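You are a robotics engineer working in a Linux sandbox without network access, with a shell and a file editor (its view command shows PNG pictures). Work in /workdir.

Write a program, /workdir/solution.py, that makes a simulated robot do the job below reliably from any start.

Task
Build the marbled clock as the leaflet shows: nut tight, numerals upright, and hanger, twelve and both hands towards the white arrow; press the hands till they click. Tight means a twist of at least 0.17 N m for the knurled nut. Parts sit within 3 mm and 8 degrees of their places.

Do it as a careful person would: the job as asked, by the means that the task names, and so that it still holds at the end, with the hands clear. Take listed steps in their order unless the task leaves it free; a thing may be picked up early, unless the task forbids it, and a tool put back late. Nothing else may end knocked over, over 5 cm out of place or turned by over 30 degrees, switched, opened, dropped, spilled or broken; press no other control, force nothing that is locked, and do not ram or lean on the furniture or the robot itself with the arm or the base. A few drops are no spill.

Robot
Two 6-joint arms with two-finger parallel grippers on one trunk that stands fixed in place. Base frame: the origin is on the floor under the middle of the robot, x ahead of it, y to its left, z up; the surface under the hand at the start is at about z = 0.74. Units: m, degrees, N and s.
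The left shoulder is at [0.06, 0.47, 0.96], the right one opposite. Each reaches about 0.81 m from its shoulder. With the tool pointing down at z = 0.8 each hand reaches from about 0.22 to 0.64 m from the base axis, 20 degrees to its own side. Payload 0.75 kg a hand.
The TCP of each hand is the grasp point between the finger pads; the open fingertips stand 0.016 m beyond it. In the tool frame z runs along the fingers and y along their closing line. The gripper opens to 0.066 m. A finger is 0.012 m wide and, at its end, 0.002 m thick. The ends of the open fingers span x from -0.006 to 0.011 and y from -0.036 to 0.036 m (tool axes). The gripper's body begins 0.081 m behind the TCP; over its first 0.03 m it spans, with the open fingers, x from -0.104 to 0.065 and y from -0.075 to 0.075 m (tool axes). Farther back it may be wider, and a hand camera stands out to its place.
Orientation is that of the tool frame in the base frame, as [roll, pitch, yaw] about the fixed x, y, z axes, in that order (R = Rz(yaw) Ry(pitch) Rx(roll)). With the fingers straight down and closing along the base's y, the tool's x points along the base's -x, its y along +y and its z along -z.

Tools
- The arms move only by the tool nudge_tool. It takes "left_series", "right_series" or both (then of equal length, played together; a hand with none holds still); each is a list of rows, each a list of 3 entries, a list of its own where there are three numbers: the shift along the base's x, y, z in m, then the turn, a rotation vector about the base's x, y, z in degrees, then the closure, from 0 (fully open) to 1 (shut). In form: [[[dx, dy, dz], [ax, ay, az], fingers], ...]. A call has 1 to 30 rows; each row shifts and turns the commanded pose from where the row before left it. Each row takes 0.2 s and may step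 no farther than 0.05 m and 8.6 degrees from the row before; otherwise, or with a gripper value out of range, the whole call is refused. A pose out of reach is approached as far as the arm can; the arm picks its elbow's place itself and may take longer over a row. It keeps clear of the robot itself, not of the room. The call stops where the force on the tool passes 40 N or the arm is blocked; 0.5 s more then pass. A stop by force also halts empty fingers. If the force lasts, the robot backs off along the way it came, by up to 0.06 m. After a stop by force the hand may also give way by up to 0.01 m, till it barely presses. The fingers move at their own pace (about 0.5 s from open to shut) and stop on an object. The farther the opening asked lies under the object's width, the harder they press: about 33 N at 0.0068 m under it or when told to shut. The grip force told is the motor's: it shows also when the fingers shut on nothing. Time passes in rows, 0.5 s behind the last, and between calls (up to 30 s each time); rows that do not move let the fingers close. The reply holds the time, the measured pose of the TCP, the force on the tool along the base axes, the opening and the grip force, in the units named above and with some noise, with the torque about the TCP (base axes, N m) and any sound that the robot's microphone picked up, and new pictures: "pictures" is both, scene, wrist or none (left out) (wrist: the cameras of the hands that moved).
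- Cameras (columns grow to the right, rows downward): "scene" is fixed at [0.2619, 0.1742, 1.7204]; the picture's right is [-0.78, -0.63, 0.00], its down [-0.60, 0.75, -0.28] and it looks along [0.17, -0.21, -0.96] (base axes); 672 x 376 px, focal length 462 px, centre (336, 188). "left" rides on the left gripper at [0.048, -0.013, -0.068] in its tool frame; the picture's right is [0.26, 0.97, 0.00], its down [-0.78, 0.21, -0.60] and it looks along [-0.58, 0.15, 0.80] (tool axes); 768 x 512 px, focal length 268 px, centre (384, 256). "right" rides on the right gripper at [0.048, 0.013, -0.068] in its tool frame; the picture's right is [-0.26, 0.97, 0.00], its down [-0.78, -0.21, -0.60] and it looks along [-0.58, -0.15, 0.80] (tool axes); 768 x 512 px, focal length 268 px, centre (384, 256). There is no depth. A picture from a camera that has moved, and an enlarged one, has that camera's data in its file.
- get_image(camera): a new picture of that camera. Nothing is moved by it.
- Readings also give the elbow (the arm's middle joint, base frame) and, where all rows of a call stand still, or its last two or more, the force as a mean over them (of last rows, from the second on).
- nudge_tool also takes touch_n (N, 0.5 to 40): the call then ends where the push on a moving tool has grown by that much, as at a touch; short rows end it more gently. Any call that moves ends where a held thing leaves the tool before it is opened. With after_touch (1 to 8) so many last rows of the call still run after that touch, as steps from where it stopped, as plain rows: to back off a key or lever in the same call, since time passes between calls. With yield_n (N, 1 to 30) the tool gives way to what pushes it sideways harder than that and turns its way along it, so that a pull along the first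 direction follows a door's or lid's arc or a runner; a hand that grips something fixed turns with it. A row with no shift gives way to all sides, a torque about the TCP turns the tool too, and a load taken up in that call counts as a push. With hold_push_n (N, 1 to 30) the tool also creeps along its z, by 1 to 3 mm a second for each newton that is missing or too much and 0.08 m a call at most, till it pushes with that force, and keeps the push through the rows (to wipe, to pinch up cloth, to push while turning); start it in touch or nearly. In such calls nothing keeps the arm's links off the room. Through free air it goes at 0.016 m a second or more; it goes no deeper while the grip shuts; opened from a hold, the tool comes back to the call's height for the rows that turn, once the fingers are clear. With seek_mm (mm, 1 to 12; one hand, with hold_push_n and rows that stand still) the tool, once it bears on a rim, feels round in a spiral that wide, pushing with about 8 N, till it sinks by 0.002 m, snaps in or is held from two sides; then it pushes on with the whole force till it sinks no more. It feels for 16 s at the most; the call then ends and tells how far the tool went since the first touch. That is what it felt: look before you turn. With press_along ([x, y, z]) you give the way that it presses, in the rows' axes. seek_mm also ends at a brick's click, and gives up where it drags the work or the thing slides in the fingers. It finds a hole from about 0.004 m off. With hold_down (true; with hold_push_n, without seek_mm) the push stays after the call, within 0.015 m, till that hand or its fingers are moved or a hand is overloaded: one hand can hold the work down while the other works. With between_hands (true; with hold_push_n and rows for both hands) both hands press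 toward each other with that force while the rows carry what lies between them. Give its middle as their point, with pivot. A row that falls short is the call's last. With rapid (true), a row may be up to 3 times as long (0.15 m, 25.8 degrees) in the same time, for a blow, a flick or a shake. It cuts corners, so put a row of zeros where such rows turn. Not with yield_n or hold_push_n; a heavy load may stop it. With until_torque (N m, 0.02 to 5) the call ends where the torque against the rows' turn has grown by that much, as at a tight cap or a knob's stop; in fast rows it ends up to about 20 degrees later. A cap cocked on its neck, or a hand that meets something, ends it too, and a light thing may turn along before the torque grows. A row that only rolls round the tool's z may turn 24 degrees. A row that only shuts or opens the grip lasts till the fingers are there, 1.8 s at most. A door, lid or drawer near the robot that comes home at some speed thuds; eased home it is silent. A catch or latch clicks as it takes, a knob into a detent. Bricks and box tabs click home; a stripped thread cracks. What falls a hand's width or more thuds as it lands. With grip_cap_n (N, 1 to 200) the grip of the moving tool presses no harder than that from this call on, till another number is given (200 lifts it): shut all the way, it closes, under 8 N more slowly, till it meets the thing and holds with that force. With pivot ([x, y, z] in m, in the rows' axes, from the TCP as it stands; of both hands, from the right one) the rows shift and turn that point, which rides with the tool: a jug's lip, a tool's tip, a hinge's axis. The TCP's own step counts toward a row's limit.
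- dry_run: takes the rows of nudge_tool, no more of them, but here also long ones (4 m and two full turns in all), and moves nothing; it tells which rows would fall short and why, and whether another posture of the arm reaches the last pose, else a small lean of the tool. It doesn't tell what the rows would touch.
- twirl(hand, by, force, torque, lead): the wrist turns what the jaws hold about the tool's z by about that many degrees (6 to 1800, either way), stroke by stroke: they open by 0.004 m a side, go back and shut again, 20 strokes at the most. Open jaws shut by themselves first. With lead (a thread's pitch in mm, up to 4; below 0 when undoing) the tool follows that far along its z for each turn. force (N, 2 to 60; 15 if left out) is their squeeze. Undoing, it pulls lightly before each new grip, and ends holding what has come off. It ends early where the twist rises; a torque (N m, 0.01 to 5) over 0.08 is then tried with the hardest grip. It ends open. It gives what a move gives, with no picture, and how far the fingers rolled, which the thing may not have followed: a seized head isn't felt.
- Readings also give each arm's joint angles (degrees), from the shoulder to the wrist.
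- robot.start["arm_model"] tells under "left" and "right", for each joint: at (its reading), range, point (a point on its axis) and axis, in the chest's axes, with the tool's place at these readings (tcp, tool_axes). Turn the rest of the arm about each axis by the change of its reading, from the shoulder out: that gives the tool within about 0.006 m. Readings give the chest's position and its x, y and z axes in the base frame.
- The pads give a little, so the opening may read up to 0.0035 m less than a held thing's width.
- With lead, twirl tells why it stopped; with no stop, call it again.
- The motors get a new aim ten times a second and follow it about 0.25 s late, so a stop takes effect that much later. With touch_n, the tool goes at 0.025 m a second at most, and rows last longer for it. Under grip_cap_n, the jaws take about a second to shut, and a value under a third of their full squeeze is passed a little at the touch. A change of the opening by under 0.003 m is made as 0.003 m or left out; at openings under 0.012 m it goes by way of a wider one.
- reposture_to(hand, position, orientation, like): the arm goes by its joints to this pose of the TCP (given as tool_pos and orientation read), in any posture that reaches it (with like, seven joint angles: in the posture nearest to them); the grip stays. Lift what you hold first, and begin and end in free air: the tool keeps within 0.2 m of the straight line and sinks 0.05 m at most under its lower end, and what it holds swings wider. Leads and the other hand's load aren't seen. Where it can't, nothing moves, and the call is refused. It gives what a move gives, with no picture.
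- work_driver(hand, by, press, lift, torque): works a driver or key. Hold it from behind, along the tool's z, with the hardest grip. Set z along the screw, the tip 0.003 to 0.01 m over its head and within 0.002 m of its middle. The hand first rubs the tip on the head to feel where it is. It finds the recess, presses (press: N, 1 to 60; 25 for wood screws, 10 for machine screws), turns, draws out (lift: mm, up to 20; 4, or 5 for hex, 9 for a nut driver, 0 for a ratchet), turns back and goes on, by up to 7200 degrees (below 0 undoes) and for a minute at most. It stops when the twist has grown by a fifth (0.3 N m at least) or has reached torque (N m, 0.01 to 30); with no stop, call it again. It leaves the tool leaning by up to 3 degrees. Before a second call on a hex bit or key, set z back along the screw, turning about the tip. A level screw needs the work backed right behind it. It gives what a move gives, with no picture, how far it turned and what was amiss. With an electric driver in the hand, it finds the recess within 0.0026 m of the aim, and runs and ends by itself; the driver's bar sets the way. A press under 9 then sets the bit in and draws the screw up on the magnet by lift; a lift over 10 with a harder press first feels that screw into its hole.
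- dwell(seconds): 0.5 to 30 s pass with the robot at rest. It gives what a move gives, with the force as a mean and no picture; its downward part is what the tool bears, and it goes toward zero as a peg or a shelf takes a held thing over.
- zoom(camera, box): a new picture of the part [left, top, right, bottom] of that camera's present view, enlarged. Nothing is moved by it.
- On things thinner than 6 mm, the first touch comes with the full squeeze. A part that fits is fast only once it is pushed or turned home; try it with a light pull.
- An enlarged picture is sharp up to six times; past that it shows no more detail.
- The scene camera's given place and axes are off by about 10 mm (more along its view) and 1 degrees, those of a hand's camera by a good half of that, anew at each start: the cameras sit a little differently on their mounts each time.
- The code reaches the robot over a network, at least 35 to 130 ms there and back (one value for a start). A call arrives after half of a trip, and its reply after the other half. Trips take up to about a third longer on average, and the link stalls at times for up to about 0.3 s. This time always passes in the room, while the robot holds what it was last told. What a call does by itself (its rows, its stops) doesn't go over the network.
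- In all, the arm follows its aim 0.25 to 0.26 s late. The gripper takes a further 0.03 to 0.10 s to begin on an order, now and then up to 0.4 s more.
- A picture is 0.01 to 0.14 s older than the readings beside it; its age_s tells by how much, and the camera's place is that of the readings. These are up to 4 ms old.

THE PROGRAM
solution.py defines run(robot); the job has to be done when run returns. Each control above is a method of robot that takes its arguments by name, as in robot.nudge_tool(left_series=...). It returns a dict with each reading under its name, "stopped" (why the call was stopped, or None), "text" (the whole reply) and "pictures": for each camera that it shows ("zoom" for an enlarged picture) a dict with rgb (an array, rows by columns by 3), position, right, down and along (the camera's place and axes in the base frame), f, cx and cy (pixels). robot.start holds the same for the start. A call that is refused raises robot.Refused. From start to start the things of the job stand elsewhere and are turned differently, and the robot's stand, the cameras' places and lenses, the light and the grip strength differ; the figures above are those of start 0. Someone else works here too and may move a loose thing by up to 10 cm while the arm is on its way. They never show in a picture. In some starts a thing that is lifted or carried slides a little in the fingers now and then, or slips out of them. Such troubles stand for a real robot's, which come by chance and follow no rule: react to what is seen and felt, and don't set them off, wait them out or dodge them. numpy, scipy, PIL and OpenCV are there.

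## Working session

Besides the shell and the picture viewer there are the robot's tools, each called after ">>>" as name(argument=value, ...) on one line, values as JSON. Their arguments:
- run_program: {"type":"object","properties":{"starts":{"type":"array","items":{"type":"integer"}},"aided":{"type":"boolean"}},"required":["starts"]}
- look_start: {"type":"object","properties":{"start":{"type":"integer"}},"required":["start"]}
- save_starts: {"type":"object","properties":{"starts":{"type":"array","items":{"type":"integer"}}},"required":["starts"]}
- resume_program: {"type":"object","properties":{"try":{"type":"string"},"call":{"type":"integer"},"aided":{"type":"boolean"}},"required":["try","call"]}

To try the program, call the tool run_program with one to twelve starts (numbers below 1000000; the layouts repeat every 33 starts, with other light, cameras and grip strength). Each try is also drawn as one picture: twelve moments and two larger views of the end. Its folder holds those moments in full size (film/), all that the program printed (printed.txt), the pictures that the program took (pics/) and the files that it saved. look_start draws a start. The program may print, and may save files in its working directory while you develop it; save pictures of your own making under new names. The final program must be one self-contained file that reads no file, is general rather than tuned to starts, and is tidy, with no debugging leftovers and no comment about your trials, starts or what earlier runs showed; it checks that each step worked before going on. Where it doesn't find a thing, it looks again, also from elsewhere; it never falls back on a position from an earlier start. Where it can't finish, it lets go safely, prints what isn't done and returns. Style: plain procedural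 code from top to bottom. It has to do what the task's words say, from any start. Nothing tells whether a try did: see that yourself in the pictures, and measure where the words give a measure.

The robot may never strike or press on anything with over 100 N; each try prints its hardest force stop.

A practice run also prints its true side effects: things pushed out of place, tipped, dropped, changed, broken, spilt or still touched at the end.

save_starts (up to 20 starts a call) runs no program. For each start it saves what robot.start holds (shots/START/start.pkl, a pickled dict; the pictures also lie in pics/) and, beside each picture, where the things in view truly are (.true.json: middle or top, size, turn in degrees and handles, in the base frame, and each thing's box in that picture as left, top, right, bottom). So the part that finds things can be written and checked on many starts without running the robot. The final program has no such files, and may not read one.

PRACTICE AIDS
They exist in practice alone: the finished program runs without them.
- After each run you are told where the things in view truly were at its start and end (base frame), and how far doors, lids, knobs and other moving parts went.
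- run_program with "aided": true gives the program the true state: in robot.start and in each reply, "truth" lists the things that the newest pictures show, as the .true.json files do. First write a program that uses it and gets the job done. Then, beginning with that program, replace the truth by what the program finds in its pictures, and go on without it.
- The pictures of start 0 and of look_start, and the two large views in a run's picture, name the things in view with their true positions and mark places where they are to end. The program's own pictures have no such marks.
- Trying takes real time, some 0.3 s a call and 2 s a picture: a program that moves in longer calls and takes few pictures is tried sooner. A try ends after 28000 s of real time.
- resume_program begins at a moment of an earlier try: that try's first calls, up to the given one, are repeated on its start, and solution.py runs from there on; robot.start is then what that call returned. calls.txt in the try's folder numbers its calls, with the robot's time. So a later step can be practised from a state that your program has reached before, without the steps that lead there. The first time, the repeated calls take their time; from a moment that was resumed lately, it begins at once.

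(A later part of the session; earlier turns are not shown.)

```bash
cd /workdir && cat src/p4_models.py src/p8_plan.py src/p9b_job.py src/dev_hooks.py exp/common.py exp/full.py
```

```text
# ---------------------------------------------------------------- the parts, and what stands in the way

def prism(corners, low, high):
    """A convex body whose outline is mirrored about its x axis."""
    return np.array([[x, side * y, z] for z in (low, high) for x, y in corners for side in (1, -1)], float)


def drum(radius, low, high, count=48, x=0.0, y=0.0):
    return np.vstack([ring(radius, low, count, x, y), ring(radius, high, count, x, y)])


def part(kind, colour, radius, half, bodies, holes=()):
    """A part's origin is the middle of what the fingers take: so wide in radius and so high in half."""
    core = np.array([14.0 if kind == 'plate' else 0, 0, 0])
    skin = np.vstack([body.mean(0) + (body[::max(1, len(body) // 12)] - body.mean(0)) * share
                      for body in (bodies[:1] if kind == 'peg' else bodies) for share in (0.4, 0.85)])
    return {'kind': kind, 'colour': colour, 'radius': radius, 'half': half, 'bodies': bodies, 'holes': holes,
            'core': core, 'skin': skin}


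def peg(colour):
    head = np.vstack([drum(10.5, -4.5, 3.7), ring(9.7, 4.5, 48)])
    stem = np.vstack([prism([(-4, 4), (4, 4)], -10, -4.5), rectangle(-2.5, 2.5, -2.5, 2.5, -11.5)])
    return part('peg', colour, 10.5, 4.5, [head, stem])


def pointer(colour, half, blade, holes):
    tail = [(-16, 3), (-5, 3)]
    return part('pointer', colour, 8.5, half,
                [drum(8.5, -half, half), prism(tail, -half, 2 - half), prism(blade, -half, 2 - half)], holes)


PARTS = {
    'hanger': part('plate', 'steel', 13, 1, [prism([(-13, 9), (-9, 13), (26, 13), (41, 7)], -1, 1)],
                   [(0, 4.6), (33, 3.2)]),
    'washer': part('ring', 'red', 15, 1.5, [drum(15, -1.5, 1.5)], [(0, 4.3)]),
    'nut': part('ring', 'brass', 12.3, 4.5, [drum(12.5, -4.5, 4.5, 12)], [(0, 4.2)]),
    'twelve': peg('red'), 'three': peg('yellow'), 'six': peg('green'), 'nine': peg('orange'),
    'hour': pointer('black', 4, [(5, 3.5), (28, 5), (40, 0)], [(0, 2.7)]),
    'minute': pointer('white', 5.5, [(5, 2.45), (40.6, 3.5), (58, 0)], []),
    'face': part('face', 'blue', FACE_RADIUS, 4, [drum(FACE_RADIUS, -FACE_THICKNESS, 0)]),
}
PEGS = {'twelve': 0, 'three': -90, 'six': 180, 'nine': 90}   # the bearings of their sockets

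FIXTURES = (
    [rectangle(-160, 160, -300, 300, BOARD), rectangle(-45, 45, -45, 45, 765), rectangle(-28, 28, -28, 28, 769),
     ring(4, 794), ring(2.6, SHAFT_TOP), rectangle(6, 34, -284, -123, 762), ring(37, 782, 24, 0, 205),
     rectangle(85, 125, -142, -128, 760), rectangle(98, 112, -207, -193, 760),
     rectangle(-145, 105, -560, -335, 790), rectangle(138, 450, -600, -338, 826), rectangle(-300, 400, 325, 640, 810)]
    + [ring(8, POST_TOP, 12, x, y) for x in (-46.5, 46.5) for y in (-46.5, 46.5)])
MAP_CORNER = np.array([-450, -650])
LEAFLET_LEAN = 0.36


def bodies_at(name, T):
    return [apply(T, body) for body in PARTS[name]['bodies']]


def height_map(without=()):
    """The height of whatever stands on the table, mm by mm."""
    heights = np.full((1300, 1000), TABLE, np.float32)
    bodies = FIXTURES + [body for name, T in WORLD.items() if name not in without for body in bodies_at(name, T)]
    foot, half = STATE['leaflet']
    bodies += [apply(foot, rectangle(LEAFLET_LEAN * h, 250, -half, half, h + 5)) for h in range(0, 265, 5)]
    for body in sorted(bodies, key=lambda body: body[:, 2].max()):
        paint(heights, body[:, :2] - MAP_CORNER, body[:, 2].max())
    return heights


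def widened(heights, radius):
    return cv2.dilate(heights, cv2.getStructuringElement(cv2.MORPH_ELLIPSE, (2 * radius + 1, 2 * radius + 1)))


def height_under(heights, points):
    column, row = np.moveaxis(np.round(points[..., :2] - MAP_CORNER).astype(int), -1, 0)
    return heights[np.clip(row, 0, heights.shape[0] - 1), np.clip(column, 0, heights.shape[1] - 1)]


# ---------------------------------------------------------------- choosing poses of the tool

# Points on the gripper's body: its rail, the block on its back, the camera and the wrist.
GRIPPER = np.array([[x, y, z] for xs, ys, z in (
    ((-28, 4, 36), range(-75, 76, 25), -81), ((-28, 36), (-75, 75), -120), ((-80, -55), (-25, 0, 25), -81),
    ((-104,), (-25, 0, 25), -90), ((-104,), (-25, 25), -125), ((48,), (-22, 22), -62), ((68,), (-22, 22), -75),
    ((-45, 45), (-45, 45), -200)) for x in xs for y in ys], float)


def finger_points(shut, wide):
    """Points on the fingers' ends all the way between two openings, and on their roots."""
    ends = [[x, side * y, 16 - d] for d in (0, 3, 7, 12, 18, 26) for side in (1, -1)
            for x in np.linspace(-1.5 - 0.344 * d, 8.43 + 0.196 * d, 3)
            for y in (shut / 2 + 1, wide / 2 + 1.59 + 0.449 * d)]
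    roots = [(np.minimum(FINGER_ROOT, 42) + [0, wide / 2, 0]) * [1, side, 1] for side in (1, -1)]
    return np.array(ends), np.vstack(roots)


def effort(hand, T):
    """How badly some tool poses suit an arm: stretched it aims poorly; out of its reach this is infinite."""
    q = joints_for(hand, T)
    margin = np.minimum(q - JOINT_LOW, JOINT_HIGH - q)[..., [0, 3, 4, 5]].min(-1)
    elbow = q[..., 2] + min(0, ARM[hand]['x'][8])
    corners = apply(forward(hand, q), np.vstack([GRIPPER, TIP]))
    off_stand = np.maximum(corners[..., 0] - 192, corners[..., 2] - 851).min(-1) > 0
    off_shoulder = norm(corners[..., :2] - SHOULDER[hand][:2]).min(-1) > 190
    cost = (np.maximum(70 - elbow, 0) / 22) ** 2 + (np.maximum(14 - margin, 0) / 10) ** 2
    cost += np.maximum(q[..., 1] - 65, 0) ** 2 / 3
    within = (margin > 3) & (elbow > 30) & (q[..., 2] < 150) & (q[..., 1] > -95) & (q[..., 1] < 69)
    return np.where(within & off_stand & off_shoulder, cost, np.inf)


def viewpoints(point, height, sideways=(0,), hands=tuple(SIDE), heading=None):
    """An arm and its poses, side by side with the fingertips at a height, for looking down at a point."""
    headings, leans = (a.ravel() for a in np.meshgrid(np.arange(0, 360, 10.0), (20, 30, 40, 50)))
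    back = (height - 690) * (0.31 + (leans - 30) / 64)
    T = np.array([shift(*point[:2], height) @ turn(2, headings) @ pinch(vector(-back, y, 0), 0, leans)
                  for y in sideways])
    clear = (apply(T, GRIPPER)[..., 2] - height_under(height_map(), apply(T, GRIPPER))).min(-1) > 30
    choices = []
    for hand in hands:
        cost = np.where(clear, effort(hand, T), np.inf).max(0) + ((leans - 30) / 15) ** 2 + 0.7 * ARM[hand]['parked']
        if heading is None:
            cost += abs(joints_for(hand, T[0]) - ARM[hand]['q']).max(-1) / 150
        else:
            cost += abs(wrap(headings - heading)) / 30
        choices.append((cost.min(), hand, T[:, cost.argmin()]))
    cost, hand, poses = min(choices, key=lambda choice: choice[0])
    return hand, list(poses) if np.isfinite(cost) else []


def calibrate_arm(hand):
    """Finds the camera's seat on the hand, then the arm's errors from a few views of the board."""
    use(hand)
    side = SIDE[hand]

    def visit(x, y, height, heading):
        for T in viewpoints((x, y * side), height, hands=[hand], heading=heading * side)[1]:
            travel(hand, T)

    for place in ((-50, -100, 900, 0), (100, -100, 880, 40), (-60, -230, 880, -40), (100, 60, 880, 0)):
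        visit(*place)
        if calibrate_mount(hand):
            break
    fitted = 0
    for place in 2 * ((-20, -60, 990, 0), (0, -80, 980, 45), (0, -40, 900, 90), (30, 0, 860, -20), (0, 0, 960, -30)):
        visit(*place)
        view = snap(hand)
        if calibrate(view):
            fitted += 1
            if fitted == 1:
                balance_colours(view)
        if fitted == 4:
            return True
    return False


def zoom_on(hand, points):
    """An enlarged picture of some points, as the hand's camera sees them now."""
    pixels = project(dict(ARM[hand]['lens'], camera=tool(hand) @ ARM[hand]['mount']), points)
    low, high = pixels.min(0), pixels.max(0)
    k = np.clip(((high - low) / [3, 2]).max() * 1.25 + 6, 43, 255)
    middle = np.clip((low + high) / 2, [1.5 * k, k], [768 - 1.5 * k, 512 - k])
    return snap(hand, [int(v) for v in np.r_[middle - [1.5 * k, k], middle + [1.5 * k, k]]])


# ---------------------------------------------------------------- planning how to take and put a part

REGRASP = 6.0   # the cost of setting a part down and taking it anew
TOPPLING = turn(1, 70)
SEAT_HEIGHT = {'hanger': 770.0, 'washer': 778.0, 'face': FACE_TOP, 'nut': 792.0, 'hour': 797.5, 'minute': 808.5}


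def widths(name):
    """How wide a part is where the fingers take it, and how far they open for that."""
    return (13.8, 19.2) if name == 'face' else (2 * PARTS[name]['radius'], 2 * PARTS[name]['radius'] + 11)


def grasps(name):
    """The ways of taking a part, as poses of the tool in the part's frame, and their costs."""
    part = PARTS[name]
    if name == 'face':   # by the web between a socket and the rim, with a corner of one fingertip in the socket
        socket, side, lean = (a.ravel() for a in np.meshgrid(np.arange(0, 360, 90), (90, -90), (-35, 25, 35, 45)))
        web = turn(2, socket) @ shift(73.1, 0, -3.7) @ turn(1, 4) @ turn(2, side)
        return web @ pinch((0.5, 0, 0), 0, lean) @ shift(5 * np.sign(lean), 0, 0), 2.0 * (abs(lean) != 35)
    headings = np.arange(0, 360, 22.5 if part['kind'] == 'pointer' else 10.0)
    heading, lean = (a.ravel() for a in np.meshgrid(headings, np.arange(-175, 180, 10.0)))
    askew, rise = abs(np.sin(np.radians(heading))), 5 * np.sin(np.radians(lean))
    lowest, cost = np.full(len(lean), min(1.2 - part['half'], -2.5)), np.zeros(len(lean))
    if part['kind'] == 'plate':
        cost[askew > 0.1] = np.inf
    if part['kind'] == 'pointer':   # its hub has eight flats; along the blade, the fingers must stay over that
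        lowest[askew > 0.55] = 3.7 - part['half']
        cost = np.where((askew > 0.2) & (abs(lean) > 60), np.inf, 5.0 * (askew > 0.55) + 4.0 * (heading % 45 == 0))
    point = vector(rise + 0.5 * part['core'][0] * np.cos(np.radians(heading)), 0,
                   (lowest + abs(rise)) * np.where(abs(lean) < 90, 1, -1))
    possible = np.isfinite(cost)
    return (turn(2, heading) @ pinch(point, 0, lean))[possible], cost[possible]


def crooked_grasps(name):
    """Level pinches round a part as it happens to lie, good only for fetching it to where there is room."""
    part, P = PARTS[name], WORLD[name]
    heading, lean, up = (a.ravel() for a in np.meshgrid(np.arange(0, 360, 5.0), np.arange(-55, 56, 5.0), np.arange(0, 8, 1.5)))
    x, y, z = apply(P, part['core'] / 2)
    rise, lowest = 5 * np.sin(np.radians(lean)), z - 3.3 + up
    G = inverse(P) @ shift(x, y, 0) @ turn(2, heading) @ pinch(vector(rise, 0, lowest + abs(rise)), 0, lean)
    along, across = abs(G[:, 0, 1]), np.sin(2 * np.radians(slope(G[:, :3, 1]))) ** 2
    flat = part['kind'] in ('plate', 'pointer')
    possible = (lowest < bodies_at(name, P)[0][:, 2].max() - min(3.5, 2 * part['half'])) & (flat * along < 0.55)
    return G[possible], (8 * across + 8 * flat * along ** 2 + up / 1.5)[possible]


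def seats(name):
    """The poses in which a part may be let go on the clock."""
    face = WORLD['face'] if STATE['face_on'] else shift(0, 0, FACE_TOP)
    if name in PEGS:
        return (face @ shift(*apply(turn(2, PEGS[name]), [SOCKET_RADIUS, 0, 4.5])))[None]
    seat = shift(*face[:2, 3], SEAT_HEIGHT[name]) @ turn(2, bearing(face[:3, 0]) / 2)
    if PARTS[name]['kind'] == 'ring':
        return (seat @ turn(2, np.arange(0, 360, 10.0))[:, None] @ turn(0, [0, 180])).reshape(-1, 4, 4)
    return seat[None]


def room_for(name):
    """The heights of all but one part, widened by three margins."""
    heights = height_map([name])
    return [widened(heights, radius) for radius in (3, 7, 14)]


def pair_costs(name, poses, G, room, give=0.0):
    """For both arms, every pose of a part and every grasp: how awkward that is; infinite if it can't be done."""
    up = poses[:, 2, :3]
    i, j = np.nonzero((up @ G[:, :3, 2].T < -0.3) & (abs(up @ G[:, :3, 1].T) < 0.17 + give / 20))
    T = poses[i] @ G[j]
    ends, roots = finger_points(*widths(name))

    def gap(points, heights):
        X = apply(T, points)
        return (X[..., 2] - height_under(heights, X)).min(-1) + give

    least = -2.2 if PARTS[name]['half'] < 2 else 0.2   # thin parts are taken with the fingertips on the ground
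    body = gap(GRIPPER, room[2])
    clear = (gap(ends, room[0]) > least) & (gap(roots, room[1]) > 3) & (body > 5)
    i, j, T, body = i[clear], j[clear], T[clear], body[clear]
    lean = 90 - slope(T[:, :3, 0])
    cost = ((lean - 20) / 30) ** 2 + (T[:, 2, 1] / 0.12) ** 2 + 2.0 * (gap(ends, room[1]) < least) + (body < 12)
    costs = np.full((2, len(poses), len(G)), np.inf)
    for k, hand in enumerate(SIDE):
        costs[k, i, j] = cost + effort(hand, T) if len(T) else 0
    return costs


def attitudes_on_the_way(name):
    """How a part may be set down: as it lies now, upright, on its side if it is a peg to be turned over,
    and on the point of its blade, from where it topples upright, if it is a hand to be turned over."""
    kind, tilt = PARTS[name]['kind'], slope(WORLD[name][:3, 2])
    turns = [frame(WORLD[name][:3, :3]) if tilt > 15 else np.eye(4)] + [np.eye(4)] * int(tilt > 15)
    if kind == 'ring':
        turns.append(turn(0, 180))
    if kind == 'peg' and tilt > 100:
        turns += list(turn(1, 90) @ turn(2, np.arange(0, 360, 20.0)))
    if kind == 'pointer' and tilt > 110:
        turns.append(TOPPLING)
    return np.array(turns)


def stages(name, turns, room):
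    """Poses for setting a part down on the board in some attitudes, clear of the clock and of all else."""
    spots = vector(np.arange(-120, 121, 30)[:, None], np.arange(-255, 256, 30), BOARD).reshape(-1, 3)
    spots = spots[(norm(spots[:, :2]) > 125) & (height_under(widened(room[2], 14), spots) <= BOARD)]
    spots = spots[::len(spots) // 12 + 1][:12 * (name != 'face')]
    corners = np.vstack(PARTS[name]['bodies'])
    turns = shift(0, 0, 6 * toppling(name, turns) - apply(turns, corners)[..., 2].min(-1)) @ turns
    poses = shift(*spots.T)[:, None, None] @ turn(2, np.arange(0, 360, 45.0))[:, None] @ turns
    X = apply(poses, np.vstack([corners[::3], PARTS[name]['skin']]))
    free = (height_under(room[2], X) <= BOARD) & (norm(X[..., :2]) > 95) & (abs(X[..., :2]) < [155, 295]).all(-1)
    return poses[free.all(-1)]


def toppling(name, poses):
    return (PARTS[name]['kind'] == 'pointer') & (norm(poses[..., 2, :3] - TOPPLING[2, :3]) < 1e-6)


def first_grasp(name, G, rest, room, doubt):
    """The arm and the grasp for which taking a part and the rest of its way cost least; None if there is none."""
    total = pair_costs(name, WORLD[name][None], G, room)[:, 0] + rest + doubt * STATE['random'].random(rest.shape)
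    total += [[0.7 * ARM[hand]['parked']] for hand in SIDE]
    k, j = np.unravel_index(total.argmin(), total.shape)
    note('plan', name, list(SIDE)[k], 'total', total[k, j], 'rest', rest[k, j], 'lean', 90 - slope((WORLD[name] @ G[j])[:3, 0]), 'G', untwist(G[j])[:3], G[j][:3, 1])  #DEV
    return (list(SIDE)[k], G[j]) if np.isfinite(total[k, j]) else (None, None)


def plan(name, aside, doubt):
    """Begins the cheapest way of a part to its seat, or else aside; the doubt varies the choice.

    Gives the arm, the grasp, whether that is a true one, the poses for setting the part down on the way,
    and what the rest of the way costs from each of them.
    """
    G, preference = grasps(name)
    room = room_for(name)
    turns = attitudes_on_the_way(name)
    S = stages(name, turns, room)
    direct = pair_costs(name, seats(name), G, room).min(1)
    table = pair_costs(name, S, G, room)
    rest = direct
    for _ in range(3):
        onward = REGRASP + (table + (rest + preference)[:, None]).min((0, 2), initial=60)
        onward[toppling(name, S)] = onward.min(initial=60) + 4
        staged = (table + onward[:, None]).min(1, initial=np.inf)
        rest = np.minimum(direct, staged)
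    hand, grasp = first_grasp(name, G, (staged if aside else rest) + preference, room, doubt)
    if hand is not None or name == 'face':
        return hand, grasp, True, S, onward
    same = norm(S[:, 2, :3] - turns[0, 2, :3]) < 1e-6
    G, preference = crooked_grasps(name)
    rest = (pair_costs(name, S[same][::3], G, room) + onward[same][::3, None]).min(1, initial=np.inf)
    return *first_grasp(name, G, rest + preference, room, doubt), False, S[same], onward[same]


def best_target(hand, name, poses, onward=0.0):
    """Of some poses for the held part, the one that suits its grip best, and the cost."""
    costs = pair_costs(name, poses, inverse(ARM[hand]['grip'])[None], room_for(name), 3.0)
    costs = costs[list(SIDE).index(hand), :, 0] + onward
    return (poses[costs.argmin()], costs.min()) if len(poses) else (None, np.inf)


# ---------------------------------------------------------------- the nut and the hands

def swing_for_nut():
    """The arm, and its grasps from the start to the end of the widest easy stroke about the shaft."""
    headings, leans = np.arange(0, -540, -15.0), np.array([-35, -25, -15, 0, 15, 25, 35])
    rise = 5 * np.sin(np.radians(leans))
    G = pinch(vector(rise, 0, abs(rise) - 1.7), 0, leans)
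    poses = shift(*WORLD['face'][:2, 3], NUT_SEATED) @ turn(2, headings)
    possible = np.isfinite(pair_costs('nut', poses, G, room_for('nut')))
    choices = []
    for hand, clear in zip(SIDE, possible):
        cost = np.where(clear, effort(hand, poses[:, None] @ G), np.inf)
        cost[1:] += np.where(abs(np.diff(joints_for(hand, poses[:, None] @ G), axis=0)).max(-1) < 45, 0, np.inf)
        choices += [(cost[k:k + steps + 1, j].max() + 24 / steps + abs(leans[j]) / 30, hand, headings[k], steps, j)
                    for k in range(24) for steps in (3, 4, 6, 8, 10) for j in range(len(leans))]
    cost, hand, heading, steps, j = min(choices)
    note('swing', cost, hand, heading, steps, leans[j])  #DEV
    return hand, turn(2, heading) @ G[j], 15 * steps


def swing(hand, G, start, end, free):
    """Turns the tool clockwise about the shaft. Gives the twist that resists at the end."""
    angles = np.linspace(start, end, int(abs(end - start) / 8) + 2)[1:]
    path = joints_for(hand, shift(*WORLD['face'][:2, 3], NUT_SEATED) @ turn(2, -angles) @ G)
    reply = send(hand, commands_along(hand, path), free)
    axis = ARM[hand]['read'][:3, 2]
    return np.dot(reply[hand + '_torque'], axis) / axis[2]


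def tighten_nut():
    """Screws the nut down stroke by stroke till its twist has risen twice to TIGHT. Gives whether it has."""
    hand, G, sweep = swing_for_nut()
    arm = ARM[hand]
    use(hand)
    arm['asked'] = widths('nut')[1]
    travel(hand, raised(shift(*WORLD['face'][:2, 3], NUT_SEATED) @ G, 30))
    DEV['tag'] = 'screw'  #DEV
    G = raised(G, follow_face(look(hand)))
    idle, turned, risen = [], 0, 0
    while risen < 2 and turned < 8 * 360:
        grasp = raised(G, max(0, 3 - turned / 500))
        settle(hand, shift(*WORLD['face'][:2, 3], NUT_SEATED) @ grasp, 1.0)
        set_opening(hand, 0, False, grip_cap_n=200)
        if not 19 < arm['opening'] < 27:
            break
        angles, twists, rises = [0], [], [0]
        while angles[-1] < sweep and rises[-1] < TIGHT:
            angles.append(min(angles[-1] + (5 if rises[-1] > 0.08 or risen else 15), sweep))
            twists.append(swing(hand, grasp, angles[-2], angles[-1], False))
            friction = [np.interp(angles[-1], *stroke) for stroke in idle[-5:]] or [0.2]
            rises.append(twists[-1] - np.median(friction))
        note('stroke', turned, 'twists', np.array(twists), 'rise', rises[-1], 'tips', fingertips(tool(hand)), 'opening', arm['opening'])  #DEV
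        risen = risen + 1 if rises[-1] >= TIGHT or np.median(rises) > 0.8 * TIGHT else 0
        if np.median(rises) < 0.1:
            idle.append((angles[1:], twists))
        turned += angles[-1]
        relax(hand)
        set_opening(hand, widths('nut')[1], False)
        swing(hand, grasp, angles[-1], 0, True)
        if DEV.get('watch'): zoom_on(hand, ring(30, 786)); note('truth', *[(truth(n)[0].round(), truth(n)[1]) for n in ('nut', 'face', 'movement', 'hanger')])  #DEV
    set_opening(hand, widths('nut')[1], False)
    glide(hand, raised(aim(hand), 30))
    board_may_have_slid(2.0)
    return risen == 2


def press(hand):
    """Presses the held hand down its shaft, harder and harder, till it clicks; the wrist is kept from giving way."""
    arm = ARM[hand]
    name = arm['holds']
    start, drift = arm['q'], np.zeros(6)
    for force in (6, 9, 12, 15, 19, 23, 28, 34, 40):
        lead = yield_for(hand, arm['grip'][:3, 3], np.array([0, 0, -force]))
        reply = send(hand, [start + arm['lag'] + lead - drift], False)
        drift[3:] += 0.8 * (arm['q'] - start)[3:]
        if DEV.get('watch'): zoom_on(hand, ring(22, 800)); note('truth', truth(name))  #DEV
        note('press', force, untwist(tool(hand) @ arm['grip']), arm['force'], arm['q'] - start, arm['opening'])  #DEV
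        if name in STATE['clicked'] or reply['stopped'] or not holding(hand):
            break


# ---------------------------------------------------------------- the job

NUT_SEATED, TIGHT = 786.5, 0.25
PART_NAMES = ('face', 'hanger', 'washer', 'twelve', 'six', 'three', 'nine', 'nut', 'minute', 'hour')


def seated(name):
    """Whether a part was last seen on its seat; a hand must have clicked."""
    seat, T, kind = seats(name)[0], WORLD[name], PARTS[name]['kind']
    aside, above = norm(T[:2, 3] - seat[:2, 3]), T[2, 3] - seat[2, 3]
    error = untwist(inverse(seat) @ T)[3:]
    if kind == 'ring':
        return aside < 2.5 and above < 3 and abs(slope(T[:3, 2]) - 90) > 83
    if kind == 'peg':
        return aside < 4 and abs(above) < 2.5 and norm(error) < 7
    if kind == 'pointer':
        return name in STATE['clicked'] and aside < 2.5 and norm(error) < 7
    return aside < 2.5 and abs(above) < 3 and norm(error[:2]) < 5 and abs(error[2]) < 3


def check_seat(name):
    """Looks at a part's seat from two sides and enters the part if it is found there."""
    DEV['tag'] = 'check_' + name  #DEV
    if name == 'face':
        return inspect_face(np.array([0, 0, FACE_TOP]))
    seat = WORLD[name] = seats(name)[0]
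    hand, poses = viewpoints(seat[:3, 3], 855, (-45, 45))
    use(hand)
    ARM[hand]['asked'] = WIDEST
    views, offsets = [], []
    for T in poses:
        travel(hand, T)
        view = look(hand)
        offsets.append(follow_face(view) if STATE['face_on'] else 0.0)
        views.append(zoom_on(hand, apply(seat, 1.3 * np.vstack(PARTS[name]['bodies']))))
    del WORLD[name]
    seat = seats(name)[0]
    yaws = (0, -7, 7) if PARTS[name]['kind'] in ('plate', 'pointer') else (0,)
    T, share = max((fit_part(name, views, raised(seat, z) @ turn(2, yaw), [1.5, 1.5, 2, 2, 2, 6], (2.5,) + FINE)
                    for z in (0, 3, 6, -3, -6) for yaw in yaws), key=lambda fit: fit[1])
    T, match = read_numeral(name, views, T) if name in PEGS else (T, 1.0)
    note('check', name, untwist(inverse(seat) @ T), 'share', share, 'match', match, 'offsets', np.array(offsets))  #DEV
    if share > (0.3 if name == 'hanger' else 0.5) and match > 0.8:
        WORLD[name] = raised(T, -np.mean(offsets))


def bring(name, done=seated, aside=False):
    """Moves a part, finding it anew each time, until it lies as wanted. Gives whether it does."""
    place = None
    for attempt in range(11):
        if name not in WORLD and not find([name], place):
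            return False
        if done(name) or attempt == 10 or name in STATE['clicked']:
            return done(name)
        place = move(name, aside, attempt / 3)
        if norm((place - seats(name)[0][:3, 3])[:2]) < 8:
            check_seat(name)
        if name not in WORLD:
            inspect(name, place)


def out_of_the_way(name):
    """Whether a loose part can still be taken once the face is on."""
    return norm(WORLD[name][:2, 3]) > 112 and norm(np.vstack(bodies_at(name, WORLD[name]))[:, :2]).min() > 88


def fit_face_on():
    """Clears the loose parts from where the face will be and puts it on."""
    loose = PART_NAMES[3:]
    forget_moved(loose)
    if not all(bring(name, out_of_the_way, aside=True) for name in loose) or not bring('face'):
        return False
    WORLD['face'] = shift(*WORLD['face'][:2, 3], FACE_TOP) @ turn(2, bearing(WORLD['face'][:3, 0]))
    STATE['face_on'] = True
    return True


def screw_nut_down():
    """Tightens the nut and looks whether it has come down on the face."""
    for _ in range(3):
        tight = tighten_nut()
        check_seat('nut')
        if tight and 'nut' in WORLD and WORLD['nut'][2, 3] < NUT_SEATED + 2:
            return True
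        if not bring('nut'):
            break
    return False


STEPS = (('hanger', lambda: bring('hanger')), ('washer', lambda: bring('washer')), ('face', fit_face_on),
         ('nut', lambda: bring('nut')), ('tight', screw_nut_down),
         *((name, lambda name=name: bring(name)) for name in (*PEGS, 'hour', 'minute')))


# ---- development hooks (not in the final program)
np.set_printoptions(precision=2, suppress=True, linewidth=200)
DEV = {'n': 0, 'trace': [], 'tag': '', 'truth': {}, 'calls': 0}


def note(*a):
    with open('notes.txt', 'a') as f:
        print('%6.1f' % STATE.get('time', 0), *[round(float(x), 2) if isinstance(x, (float, np.floating)) else x for x in a], file=f)


def trace(kind, hand, reply, *more):
    arm = ARM[hand]
    DEV['trace'].append((kind, hand, reply['time'], arm['q'].copy(), arm['command'].copy(), arm['slack'].copy(), arm['force'], reply.get(hand + '_torque'), arm['opening'], more))
    extra = [l for l in reply['text'].split('\n') if not l.startswith(('time', 'left', 'right', 'chest'))]
    if reply['stopped'] or extra:
        note('REPLY', hand, reply['stopped'], extra)


def snapshot():
    return {'STATE': {k: v for k, v in STATE.items() if k != 'robot'}, 'ARM': ARM, 'WORLD': WORLD, 'truth': DEV['truth']}


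def keep(view, reply):
    DEV['n'] += 1
    view['n'], view['tag'] = DEV['n'], DEV['tag']
    for t in reply.get('truth') or []:
        DEV['truth'][t['name']] = t
    ok, jpg = cv2.imencode('.png', view['rgb'][..., ::-1].astype(np.uint8))
    d = {k: v for k, v in view.items() if k not in ('rgb', 'hidden')}
    pickle.dump({'view': d, 'png': jpg, **snapshot()}, open('v%03d.pkl' % DEV['n'], 'wb'))
    note('pic', DEV['n'], view['hand'], DEV['tag'])


def finish():
    pickle.dump({'trace': DEV['trace'], **snapshot()}, open('end.pkl', 'wb'))


class Counted:
    def __init__(self, robot):
        self.robot, self.start, self.Refused = robot, robot.start, robot.Refused

    def __getattr__(self, name):
        def call(**k):
            DEV['calls'] += 1
            return getattr(self.robot, name)(**k)
        return call


def checkpoint(name):
    pickle.dump({'calls': DEV['calls'], 'n': DEV['n'], **snapshot()}, open('cp_%s.pkl' % name, 'wb'))
    note('CHECKPOINT', name, 'call', DEV['calls'])


def restore(robot, path):
    d = pickle.load(open(path, 'rb'))
    STATE.update(d['STATE'], robot=Counted(robot)); ARM.update(d['ARM']); WORLD.update(d['WORLD'])
    DEV.update(calls=d['calls'], truth=d['truth'])


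NAMES = {'hanger': 'clock hanger', 'washer': 'rubber washer', 'face': 'marbled clock face', 'nut': 'knurled nut', 'hour': 'hour hand', 'minute': 'minute hand',
         'twelve': 'numeral twelve peg', 'three': 'numeral three peg', 'six': 'numeral six peg', 'nine': 'numeral nine peg', 'movement': 'clock movement'}
BACK = {'hanger': 14, 'hour': 12, 'minute': 21}


def start_number():
    import os
    return int(os.getcwd().split('start')[-1].split('_')[0])


def truth(name):
    """reference point (hole/hub, mid height), yaw, tilt in the board frame"""
    ns = {}
    exec(open('/workdir/dev/layouts.py').read(), ns)
    c = ns['layout'](start_number())[1]
    t = DEV['truth'][NAMES[name]]
    yaw = wrap(t['yaw'] + 90)
    p = np.array(t['centre']) * 1000 - [*c, 0] - BACK.get(name, 0) * turn(2, yaw)[:3, 0]
    return p, yaw, t['tilt']


def centre(name):
    ns = {}
    exec(open('/workdir/dev/layouts.py').read(), ns)
    return np.array(DEV['truth'][NAMES[name]]['centre']) * 1000 - [*ns['layout'](start_number())[1], 0]




def get_ready(name):
    while True:
        if name not in WORLD:
            find([name])
        hand, G, true, S, onward = plan(name, False, 0.3)
        if pick(hand, name, G):
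            break
    measure_held(hand)
    seat, direct = best_target(hand, name, seats(name))
    entry = ENTRY[name]
    ahead = (seat @ inverse(ARM[hand]['grip']))[:2, 0]
    carry(hand, shift(*ahead * -27 * (name in PEGS), entry + 10) @ seat)
    view = look(hand)
    offset = follow_face(view) if STATE['face_on'] else 0.0
    measure_held(hand)
    seat, cost = best_target(hand, name, seats(name), abs(seats(name) - seat)[:, :3, :3].max((1, 2)) * 10)
    return hand, raised(seat, offset), entry


def run(robot):
    steps = list(STEPS)
    if RESUME:
        restore(robot, RESUME)
        steps = steps[[s[0] for s in steps].index(RESUME.split('cp_')[1][:-4]) + 1:] if 'cp_found' not in RESUME else steps
    else:
        wake_up(Counted(robot))
        DEV['tag'] = 'boot'
        for hand in ('left', 'right'):
            note('arm', hand, calibrate_arm(hand))
        note('found', find(PART_NAMES))
        checkpoint('found')
    DEV['watch'] = WATCH
    for name, step in steps:
        ok = step()
        note('STEP', name, ok, *[(n, *truth(n)) for n in ('movement', 'hanger', 'face', name) if NAMES.get(n) in DEV['truth']])
        if not ok:
            print('failed', name)
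            break
        checkpoint(name)
        if name == UNTIL:
            break
    for hand in SIDE:
        park(hand)
    finish()
```

```bash
cd /workdir && cat src/p6_face.py src/p7_find.py; cat exp/e18.py exp/e19.py; cat dev/n.sh
```

```text
# ---------------------------------------------------------------- seeing the face

FACE_DETAIL = np.vstack([SOCKET_RIMS, round_rim(SOCKET_HALF, 0, 16, hole=True)])


def marbled(view):
    """Where a view is blue, with the white veins filled in."""
    size = int(3 * view['f'] / (view['camera'][2, 3] - FACE_TOP)) + 1
    return ~grown(~grown(blueness(blur(view['rgb'], 0.8)) > 0.5, size), size)


def covered(view):
    """Where a view shows the shaft or a small part whose place is known."""
    poses = {name: T for name, T in WORLD.items() if name != 'face'}
    if view['held'] not in (None, 'face'):
        poses[view['held']] = tool(view['hand']) @ ARM[view['hand']]['grip']
    mask = np.zeros(view['hidden'].shape, np.uint8)
    for body in [body for name, T in poses.items() for body in bodies_at(name, T)] + [drum(4.5, 769, SHAFT_TOP)]:
        if body[:, 2].max() > FACE_TOP or not STATE['face_on']:
            paint(mask, project(view, body))
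    return grown(mask, 4)


def fit_face(view, expected, spread, any_turn=False):
    """Finds the pose of the face's upper side near where it is expected; None if it isn't there."""
    view, guess = dict(view, hidden=view['hidden'] | covered(view)), expected
    prior = np.diag(1 / np.asarray(spread, float) ** 2)
    scale = view['f'] / (view['camera'][2, 3] - guess[2, 3])
    steps = np.arange(-110, 111, 4.0)
    X = vector(steps[:, None], steps, 0)
    disc = (norm(X) < FACE_RADIUS).astype(np.float32)
    v = match_regions(marbled(view), view['hidden'] == 0, lambda v: project(view, apply(guess @ twist(v), X)),
                      lambda sigma, v: blur(disc, sigma / scale / 4), np.zeros(6), prior, (12, 6, 3))
    light = np.clip((view['rgb'][..., 2] - 40) / 60, 0, 1)
    for reach in (8, 5, 3, 2):
        if reach == 5:
            turns = turn(2, np.arange(-45, 45, 0.5) if any_turn else np.arange(-8, 8.1, 0.5))
            pixels = project(view, apply(guess @ twist(v) @ turns, ring(SOCKET_RADIUS, 0, 4)))
            shade = blur(np.maximum(light, view['hidden']), 2 * scale)
            best = turns[(sample(shade, pixels, 1).sum(1) + 0.3 * abs(turns[:, 1, 0])).argmin()]
            guess, v = guess @ best, untwist(inverse(best) @ twist(v) @ best)
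        T = guess @ twist(v)
        found = [rim_edges(view, moved_rims(rims, T), view['camera'], reach, image)
                 for rims, image in ((FACE_RIM, None), (FACE_DETAIL, light))[:1 + (reach < 8)]]
        points, edges, normals = (np.vstack(both) for both in zip(*found))
        points = apply(inverse(T), points)

        def misfit(v):
            return ((project(view, apply(guess @ twist(v), points)) - edges) * normals).sum(1)

        v, _ = solve_pose(misfit, v, prior, reach / 5)
    T, radii = guess @ twist(v), norm(points)[abs(misfit(v)) < 0.8]
    sockets_seen = (abs(radii - SOCKET_RADIUS) < 8).sum() >= 6
    note('face', untwist(T), (radii > 75).sum(), (abs(radii - SOCKET_RADIUS) < 8).sum(), len(points))  #DEV
    if ((radii > 75) | (radii < 10)).sum() < 18 or any_turn and not sockets_seen:
        return None
    return T if sockets_seen else T @ turn(2, bearing((inverse(T) @ expected)[:3, 0]))


# ---------------------------------------------------------------- finding the parts on the table

TINTS = {'yellow': -88, 'orange': -73, 'brass': -84}
TWINS = {'three': 'nine', 'nine': 'three'}
SURVEYS = (([(x, y) for y in (-160, 130) for x in (-110, 110)[::1 if y < 0 else -1]], 940, 0),
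           ([(x, y) for x in (-130, 20, 170) for y in (-250, -90, 70, 230)], 880, 60),
           ([(x, y) for x in (150, 0, -150) for y in (200, 0, -200)], 900, -70))


def tint_doubt(name, colours):
    """How far the hue of some pixels is from that of a part which has others of like colour."""
    if PARTS[name]['colour'] not in TINTS:
        return 0.0
    return abs(bearing(np.median(vector(*chroma(colours)), axis=0)) - TINTS[PARTS[name]['colour']]) / 15


def spots_in(view, name):
    """Places where a view of the table has a patch of a part's colour, each with a doubt that it is that part."""
    part = PARTS[name]
    if name == 'face':
        mask = marbled(view)
    else:
        mask = (colour_mask(view, name) > 0.7) & ~covered(view)
    depth = cv2.distanceTransform(mask.astype(np.uint8), cv2.DIST_L2, 3)
    labels, count = ndimage.label(~grown(~grown(mask, 2), 2) if part['kind'] == 'pointer' else depth > 1.2)
    spots = []
    for k, box in enumerate(ndimage.find_objects(labels)):
        rows, columns = np.nonzero(labels[box] == k + 1)
        rows, columns = rows + box[0].start, columns + box[1].start
        if depth[rows, columns].max() < 3:
            continue
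        x, y, _ = on_level(view, [columns.mean(), rows.mean()], BOARD)
        on_face = STATE['face_on'] and np.hypot(x, y) < FACE_RADIUS + 10
        level = 786 if name == 'face' or on_face else 757 if abs(x) < 165 and abs(y) < 305 else 747
        points = on_level(view, np.c_[columns, rows], level)
        middle = points[depth[rows, columns].argmax()] if part['kind'] == 'pointer' else points.mean(0)
        size = sorted(cv2.minAreaRect(np.float32(points[:, :2]))[1], reverse=True)
        doubt = abs(np.log((np.array(size) + 1) / (np.ptp(np.vstack(part['bodies']), axis=0)[:2] + 1))) @ [3, 1.5]
        doubt += tint_doubt(name, view['rgb'][rows, columns]) + (abs(middle[:2]).max() < 45 or on_face)
        doubt += max(-185 - middle[0], middle[0] - 235, abs(middle[1]) - 305, 0) / 10
        spots.append((doubt, middle))
    return spots


def place_leaflet(views):
    """Finds the line on which the leaflet's slanting front stands, and where along it the leaflet is."""
    edges = [np.minimum(norm(vector(*np.gradient(blur(view['rgb'].mean(-1), 1)))), 5) - 2.5 for view in views]

    def evidence(feet, ys):
        pixels = [project(view, apply(feet, vector(0, ys, 0))) for view in views]
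        seen = [sample(view['hidden'], p, 1) == 0 for view, p in zip(views, pixels)]
        return sum(sample(np.float32(image), p) * s for image, p, s in zip(edges, pixels, seen)) / (sum(seen) + 0.1)

    feet = (shift(np.arange(175, 250, 1.0), 0, TABLE)[:, None] @ turn(2, np.arange(-10, 10.1, 0.5))).reshape(-1, 4, 4)
    scores = evidence(feet, np.arange(-110, 111, 3)).mean(1)
    foot = feet[scores.argmax()]
    along = evidence(foot @ shift(np.arange(-5, 4), 0, 0), np.arange(-370, 371)).max(0)
    middle = np.convolve(along, np.ones(421), 'valid').argmax() - 160
    note('leaflet', untwist(foot @ shift(-3, middle, 0)), scores.max(), 0)  #DEV
    if scores.max() > 1.2:
        STATE['leaflet'] = foot @ shift(-3, middle, 0), 222


def views_of(point, height, sideways=(0,), heading=None, radius=None):
    """Goes and looks at a point of the table; with a radius, the views are enlarged to so much about it."""
    hand, poses = viewpoints(point, height, sideways, heading=heading)
    views = []
    for T in poses:
        use(hand)
        ARM[hand]['asked'] = WIDEST
        travel(hand, T)
        view = look(hand)
        views.append(view if radius is None else zoom_on(hand, point + ring(radius, 0)))
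    return views


def inspect_face(around):
    """Looks at the face from near by and enters its pose."""
    for heading in (None, 90, -90):
        for view in views_of(around, 900, heading=heading):
            spots = [middle for doubt, middle in spots_in(view, 'face') if doubt < 2 and norm(middle - around) < 70]
            guess = shift(*(spots[0] if spots else around))
            for spread in ([15, 15, 15, 8, 8, 3], [3, 3, 3, 3, 3, 2]):
                guess = None if guess is None else fit_face(view, guess, spread, any_turn=True)
            if guess is not None:
                WORLD['face'] = guess @ turn(2, -90 * round(bearing(guess[:3, 0]) / 90))
                return


def inspect(name, around):
    """Looks closely at a place from two sides and enters the part there, or a missing one of like colour."""
    WORLD.pop(name, None)
    if name == 'face':
        return inspect_face(around)
    DEV['tag'] = 'inspect_' + name  #DEV
    views = views_of(around, 850, (-50, 50), radius={'plate': 45, 'pointer': 55}.get(PARTS[name]['kind'], 28))
    if len(views) < 2:
        return
    alike = [other for other in PARTS if PARTS[other]['colour'] in TINTS and other not in WORLD]
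    fits = []
    for other in alike if name in alike else [name]:
        T, score = search_part(other, views, around)
        colours = sample(views[0]['rgb'], project(views[0], apply(T, PARTS[other]['skin']))[None])[0]
        fits.append((score > 0, score - 0.1 * tint_doubt(other, colours), other, T))
    there, score, name, T = max(fits, key=lambda fit: fit[:2])
    if not there or any(norm(T[:3, 3] - known[:3, 3]) < 4 for other, known in WORLD.items() if other != 'face'):
        return
    if name in PEGS:
        T, match = read_numeral(name, views, T)
        if name in TWINS and read_numeral(TWINS[name], views, T)[1] > max(match + 0.1, 0.8):
            if TWINS[name] in WORLD:
                WORLD[name] = WORLD[TWINS[name]]
            name, T = TWINS[name], read_numeral(TWINS[name], views, T)[0]
    WORLD[name] = T


def find(names, near=None):
    """Looks for parts about a place, then all over the table, then again from other sides."""
    for places, height, heading in (() if near is None else (([near], 920, None),)) + SURVEYS:
        DEV['tag'] = 'survey'  #DEV
        views = [view for place in places
                 for view in views_of(place, height, (0,) if len(places) > 1 else (-45, 45), heading)]
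        if not WORLD:
            place_leaflet(views)
        for name in names:
            tried = []
            while name not in WORLD and len(tried) < 4:
                spots = [spot for view in views for spot in spots_in(view, name)
                         if spot[0] < (2.5 if len(places) == 1 else 4) and all(norm(spot[1] - p) > 20 for p in tried)]
                if not spots:
                    break
                tried.append(min(spots, key=lambda spot: spot[0])[1])
                note('try', name, tried[-1], min(spot[0] for spot in spots))  #DEV
                inspect(name, tried[-1])
        if all(name in WORLD for name in names):
            return True
    return False


def forget_moved(names):
    """Looks over the table and forgets those parts whose colour no longer shows where they were."""
    DEV['tag'] = 'moved'  #DEV
    views = [view for place in SURVEYS[0][0] for view in views_of(place, SURVEYS[0][1], heading=0)]
    for name in set(names) & set(WORLD):
        skin = apply(WORLD[name], PARTS[name]['skin'])
        cover = [sample(np.float32(colour_mask(view, name) > 0.7), project(view, skin)[None]).mean() for view in views]
        note('cover', name, np.array(cover))  #DEV
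        if max(cover) < 0.5:
            del WORLD[name]


def run(robot):
    restore(robot, CP)
    for name, times in JOBS:
        hand, seat, entry = get_ready(name)
        arm = ARM[hand]
        for k in range(times):
            c0 = DEV['calls']
            bias = turn(2, 100 * k)[:3, 0] * (k % 3) * 0.5
            ok = lower(hand, shift(*bias) @ seat, 0.35)
            note('trial', name, ok, DEV['calls'] - c0, 'bias', bias[:2])
            if name in STATE['clicked'] or k == times - 1:
                break
            relax(hand)
            glide(hand, raised(tool(hand), 8), 3, False)
            glide(hand, raised(seat @ inverse(arm['grip']), entry + 10), 4)
            view = look(hand)
            offset = follow_face(view) if STATE['face_on'] else 0
            measure_held(hand)
            seat = raised(best_target(hand, name, seats(name), abs(seats(name) - seat)[:, :3, :3].max((1, 2)) * 10)[0], offset)
        if name in ('hour', 'minute') and name not in STATE['clicked']:
            point_along(hand, seat)
            press(hand)
        let_go(hand)
        check_seat(name)
    finish()


def urge(hand, T):
    arm = ARM[hand]
    q = joints_for(hand, T)
    slack = np.clip(3 * (q - arm['q']), -SLACK, SLACK)
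    send(hand, [q + arm['lag'] + slack], False)


def probe(hand):
    view = snap(hand)
    P = tool(hand) @ ARM[hand]['grip']
    F = fit_face(view, WORLD['face'], [3, 3, 2, 1, 1, 3])
    return 'byface', ((inverse(F) @ P)[:3, 3] - [0, 0, 26.5]).round(1), 'face', untwist(F)[:5].round(1)


def run(robot):
    restore(robot, '/workdir/runs/031_start27/cp_hour.pkl')
    name = 'minute'
    hand, seat, entry = get_ready(name)
    arm = ARM[hand]
    for trial in range(5):
        lead, stuck, height = np.zeros(2), 0, entry + 8
        while stuck < 24:
            aside = turn(2, 137.5 * stuck)[:3, 0] * 0.5 * np.sqrt(stuck)
            T = shift(*aside) @ seat @ inverse(arm['grip'])
            urge(hand, shift(*lead, max(height - 4.0, -3)) @ T)
            error = miss(hand, T)
            sunk, height = height + error[2], -error[2]
            note('lower', stuck, 'h', height, 'off', (aside[:2] - error[:2]).round(1), 'lead', lead.round(1), 'Fz', arm['force'][2], *(probe(hand) if trial < 2 else ()))
            if height < 3.4:
                break
            lead = np.clip(lead + 0.5 * error[:2], -5, 5)
            stuck += sunk < 1
        note('trial', stuck, height, aside[:2] - error[:2])
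        if name in STATE['clicked']:
            break
        relax(hand)
        glide(hand, raised(tool(hand), 8), 3, False)
        glide(hand, raised(seat @ inverse(arm['grip']), entry + 10), 4)
        offset = follow_face(look(hand))
        measure_held(hand)
        seat = raised(seats(name)[0], offset)
    finish()
#!/bin/bash
# n.sh run pattern [width]
grep -E "$2" /workdir/runs/$1/notes.txt | sed 's/array//g; s/np.float64//g; s/  */ /g; s/\[ /[/g' | cut -c1-${3:-170}
```

```bash
cd /workdir && ls runs | tail -12; ls runs/031_start27 | grep -v '^v[0-9]' ; f=$(ls runs/031_start27/*.py 2>/dev/null | head -1); [ -n "$f" ] && (grep -n -A3 '^ENTRY' $f; grep -A32 '^def lower' $f); for s in runs/031_*; do echo $s $(grep -E 'STEP' $s/notes.txt | awk '{print $3":"$4}' | tr '\n' ' '); done
```

```text
031_start14
031_start21
031_start24
031_start27
031_start4
031_start8
032_start24
033_start27
034_start27
035_start27
036_start27
037_start27
calls.txt
cp_face.pkl
cp_found.pkl
cp_hanger.pkl
cp_hour.pkl
cp_nine.pkl
cp_nut.pkl
cp_six.pkl
cp_three.pkl
cp_tight.pkl
cp_twelve.pkl
cp_washer.pkl
end.pkl
film
film.png
notes.txt
pics
printed.txt
solution.py
1592:ENTRY = {'hanger': (38.5, 1.3), 'washer': (36.5, 1.3), 'face': (33.5, 1.3), 'nut': (20.0, 1.3), 'hour': (13.5, 0.8),
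1593-         'minute': (4.5, 0.5), **dict.fromkeys(PEGS, (7.0, 1.0))}
1594-FINE = (1.5, 1.0, 0.7, 0.5)
1595-
def lower(hand, seat, entry, pitch):
    """Lowers the held part to its seat; where it is held up, it tries the places round about. Gives whether it got there."""
    name, height = ARM[hand]['holds'], entry
    for k in range(13):
        aside = turn(2, 137.5 * k)[:3, 0] * pitch * np.sqrt(k)
        T = shift(*aside) @ seat @ turn(2, 3 * np.sin(2.1 * k) * (name in PEGS)) @ inverse(ARM[hand]['grip'])
        if height > entry - 1.5:
            settle(hand, raised(T, entry + 3))
            trim(hand, raised(T, entry + 3), 0.5 * pitch)
        else:
            glide(hand, raised(T, height + 2.5), 2, False)
        wanted = height
        while height < wanted + 2.5 and wanted > -3:
            wanted = max(height - 7, -3)
            glide(hand, raised(T, wanted), 2, False)
            height = -miss(hand, T)[2]
            note('lower', k, 'wanted', wanted, 'height', height, 'off', aside[:2] - miss(hand, T)[:2], 'F', ARM[hand]['force'])  #DEV
            if not holding(hand):
                return False
        if height < min(2.2 + 0.7 * k, 3.6) or name == 'washer' and k > 1 and height < 25:
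            return True
        if k % 3 == 2 and height > entry - 1.5:
            glide(hand, raised(T, entry + 3), 3, False)
            measure_held(hand)
    return False


def point_along(hand, seat):
    """Turns the held part about its hole till it points the way of its seat. Gives whether it does."""
    for _ in range(4):
        relax(hand)
        if not measure_held(hand):
            return False
runs/031_start0 hanger:True washer:True face:True nut:True tight:True twelve:False
runs/031_start10 hanger:True washer:True face:False
runs/031_start14 hanger:True washer:True face:True nut:True tight:True twelve:True three:True six:True nine:True hour:True minute:True
runs/031_start21 hanger:True washer:False
runs/031_start24 hanger:True washer:True face:False
runs/031_start27 hanger:True washer:True face:True nut:True tight:True twelve:True three:True six:True nine:True hour:True minute:False
runs/031_start4 hanger:True washer:True face:True nut:True tight:True twelve:True three:True six:True nine:True hour:False
runs/031_start8 hanger:True washer:False
```

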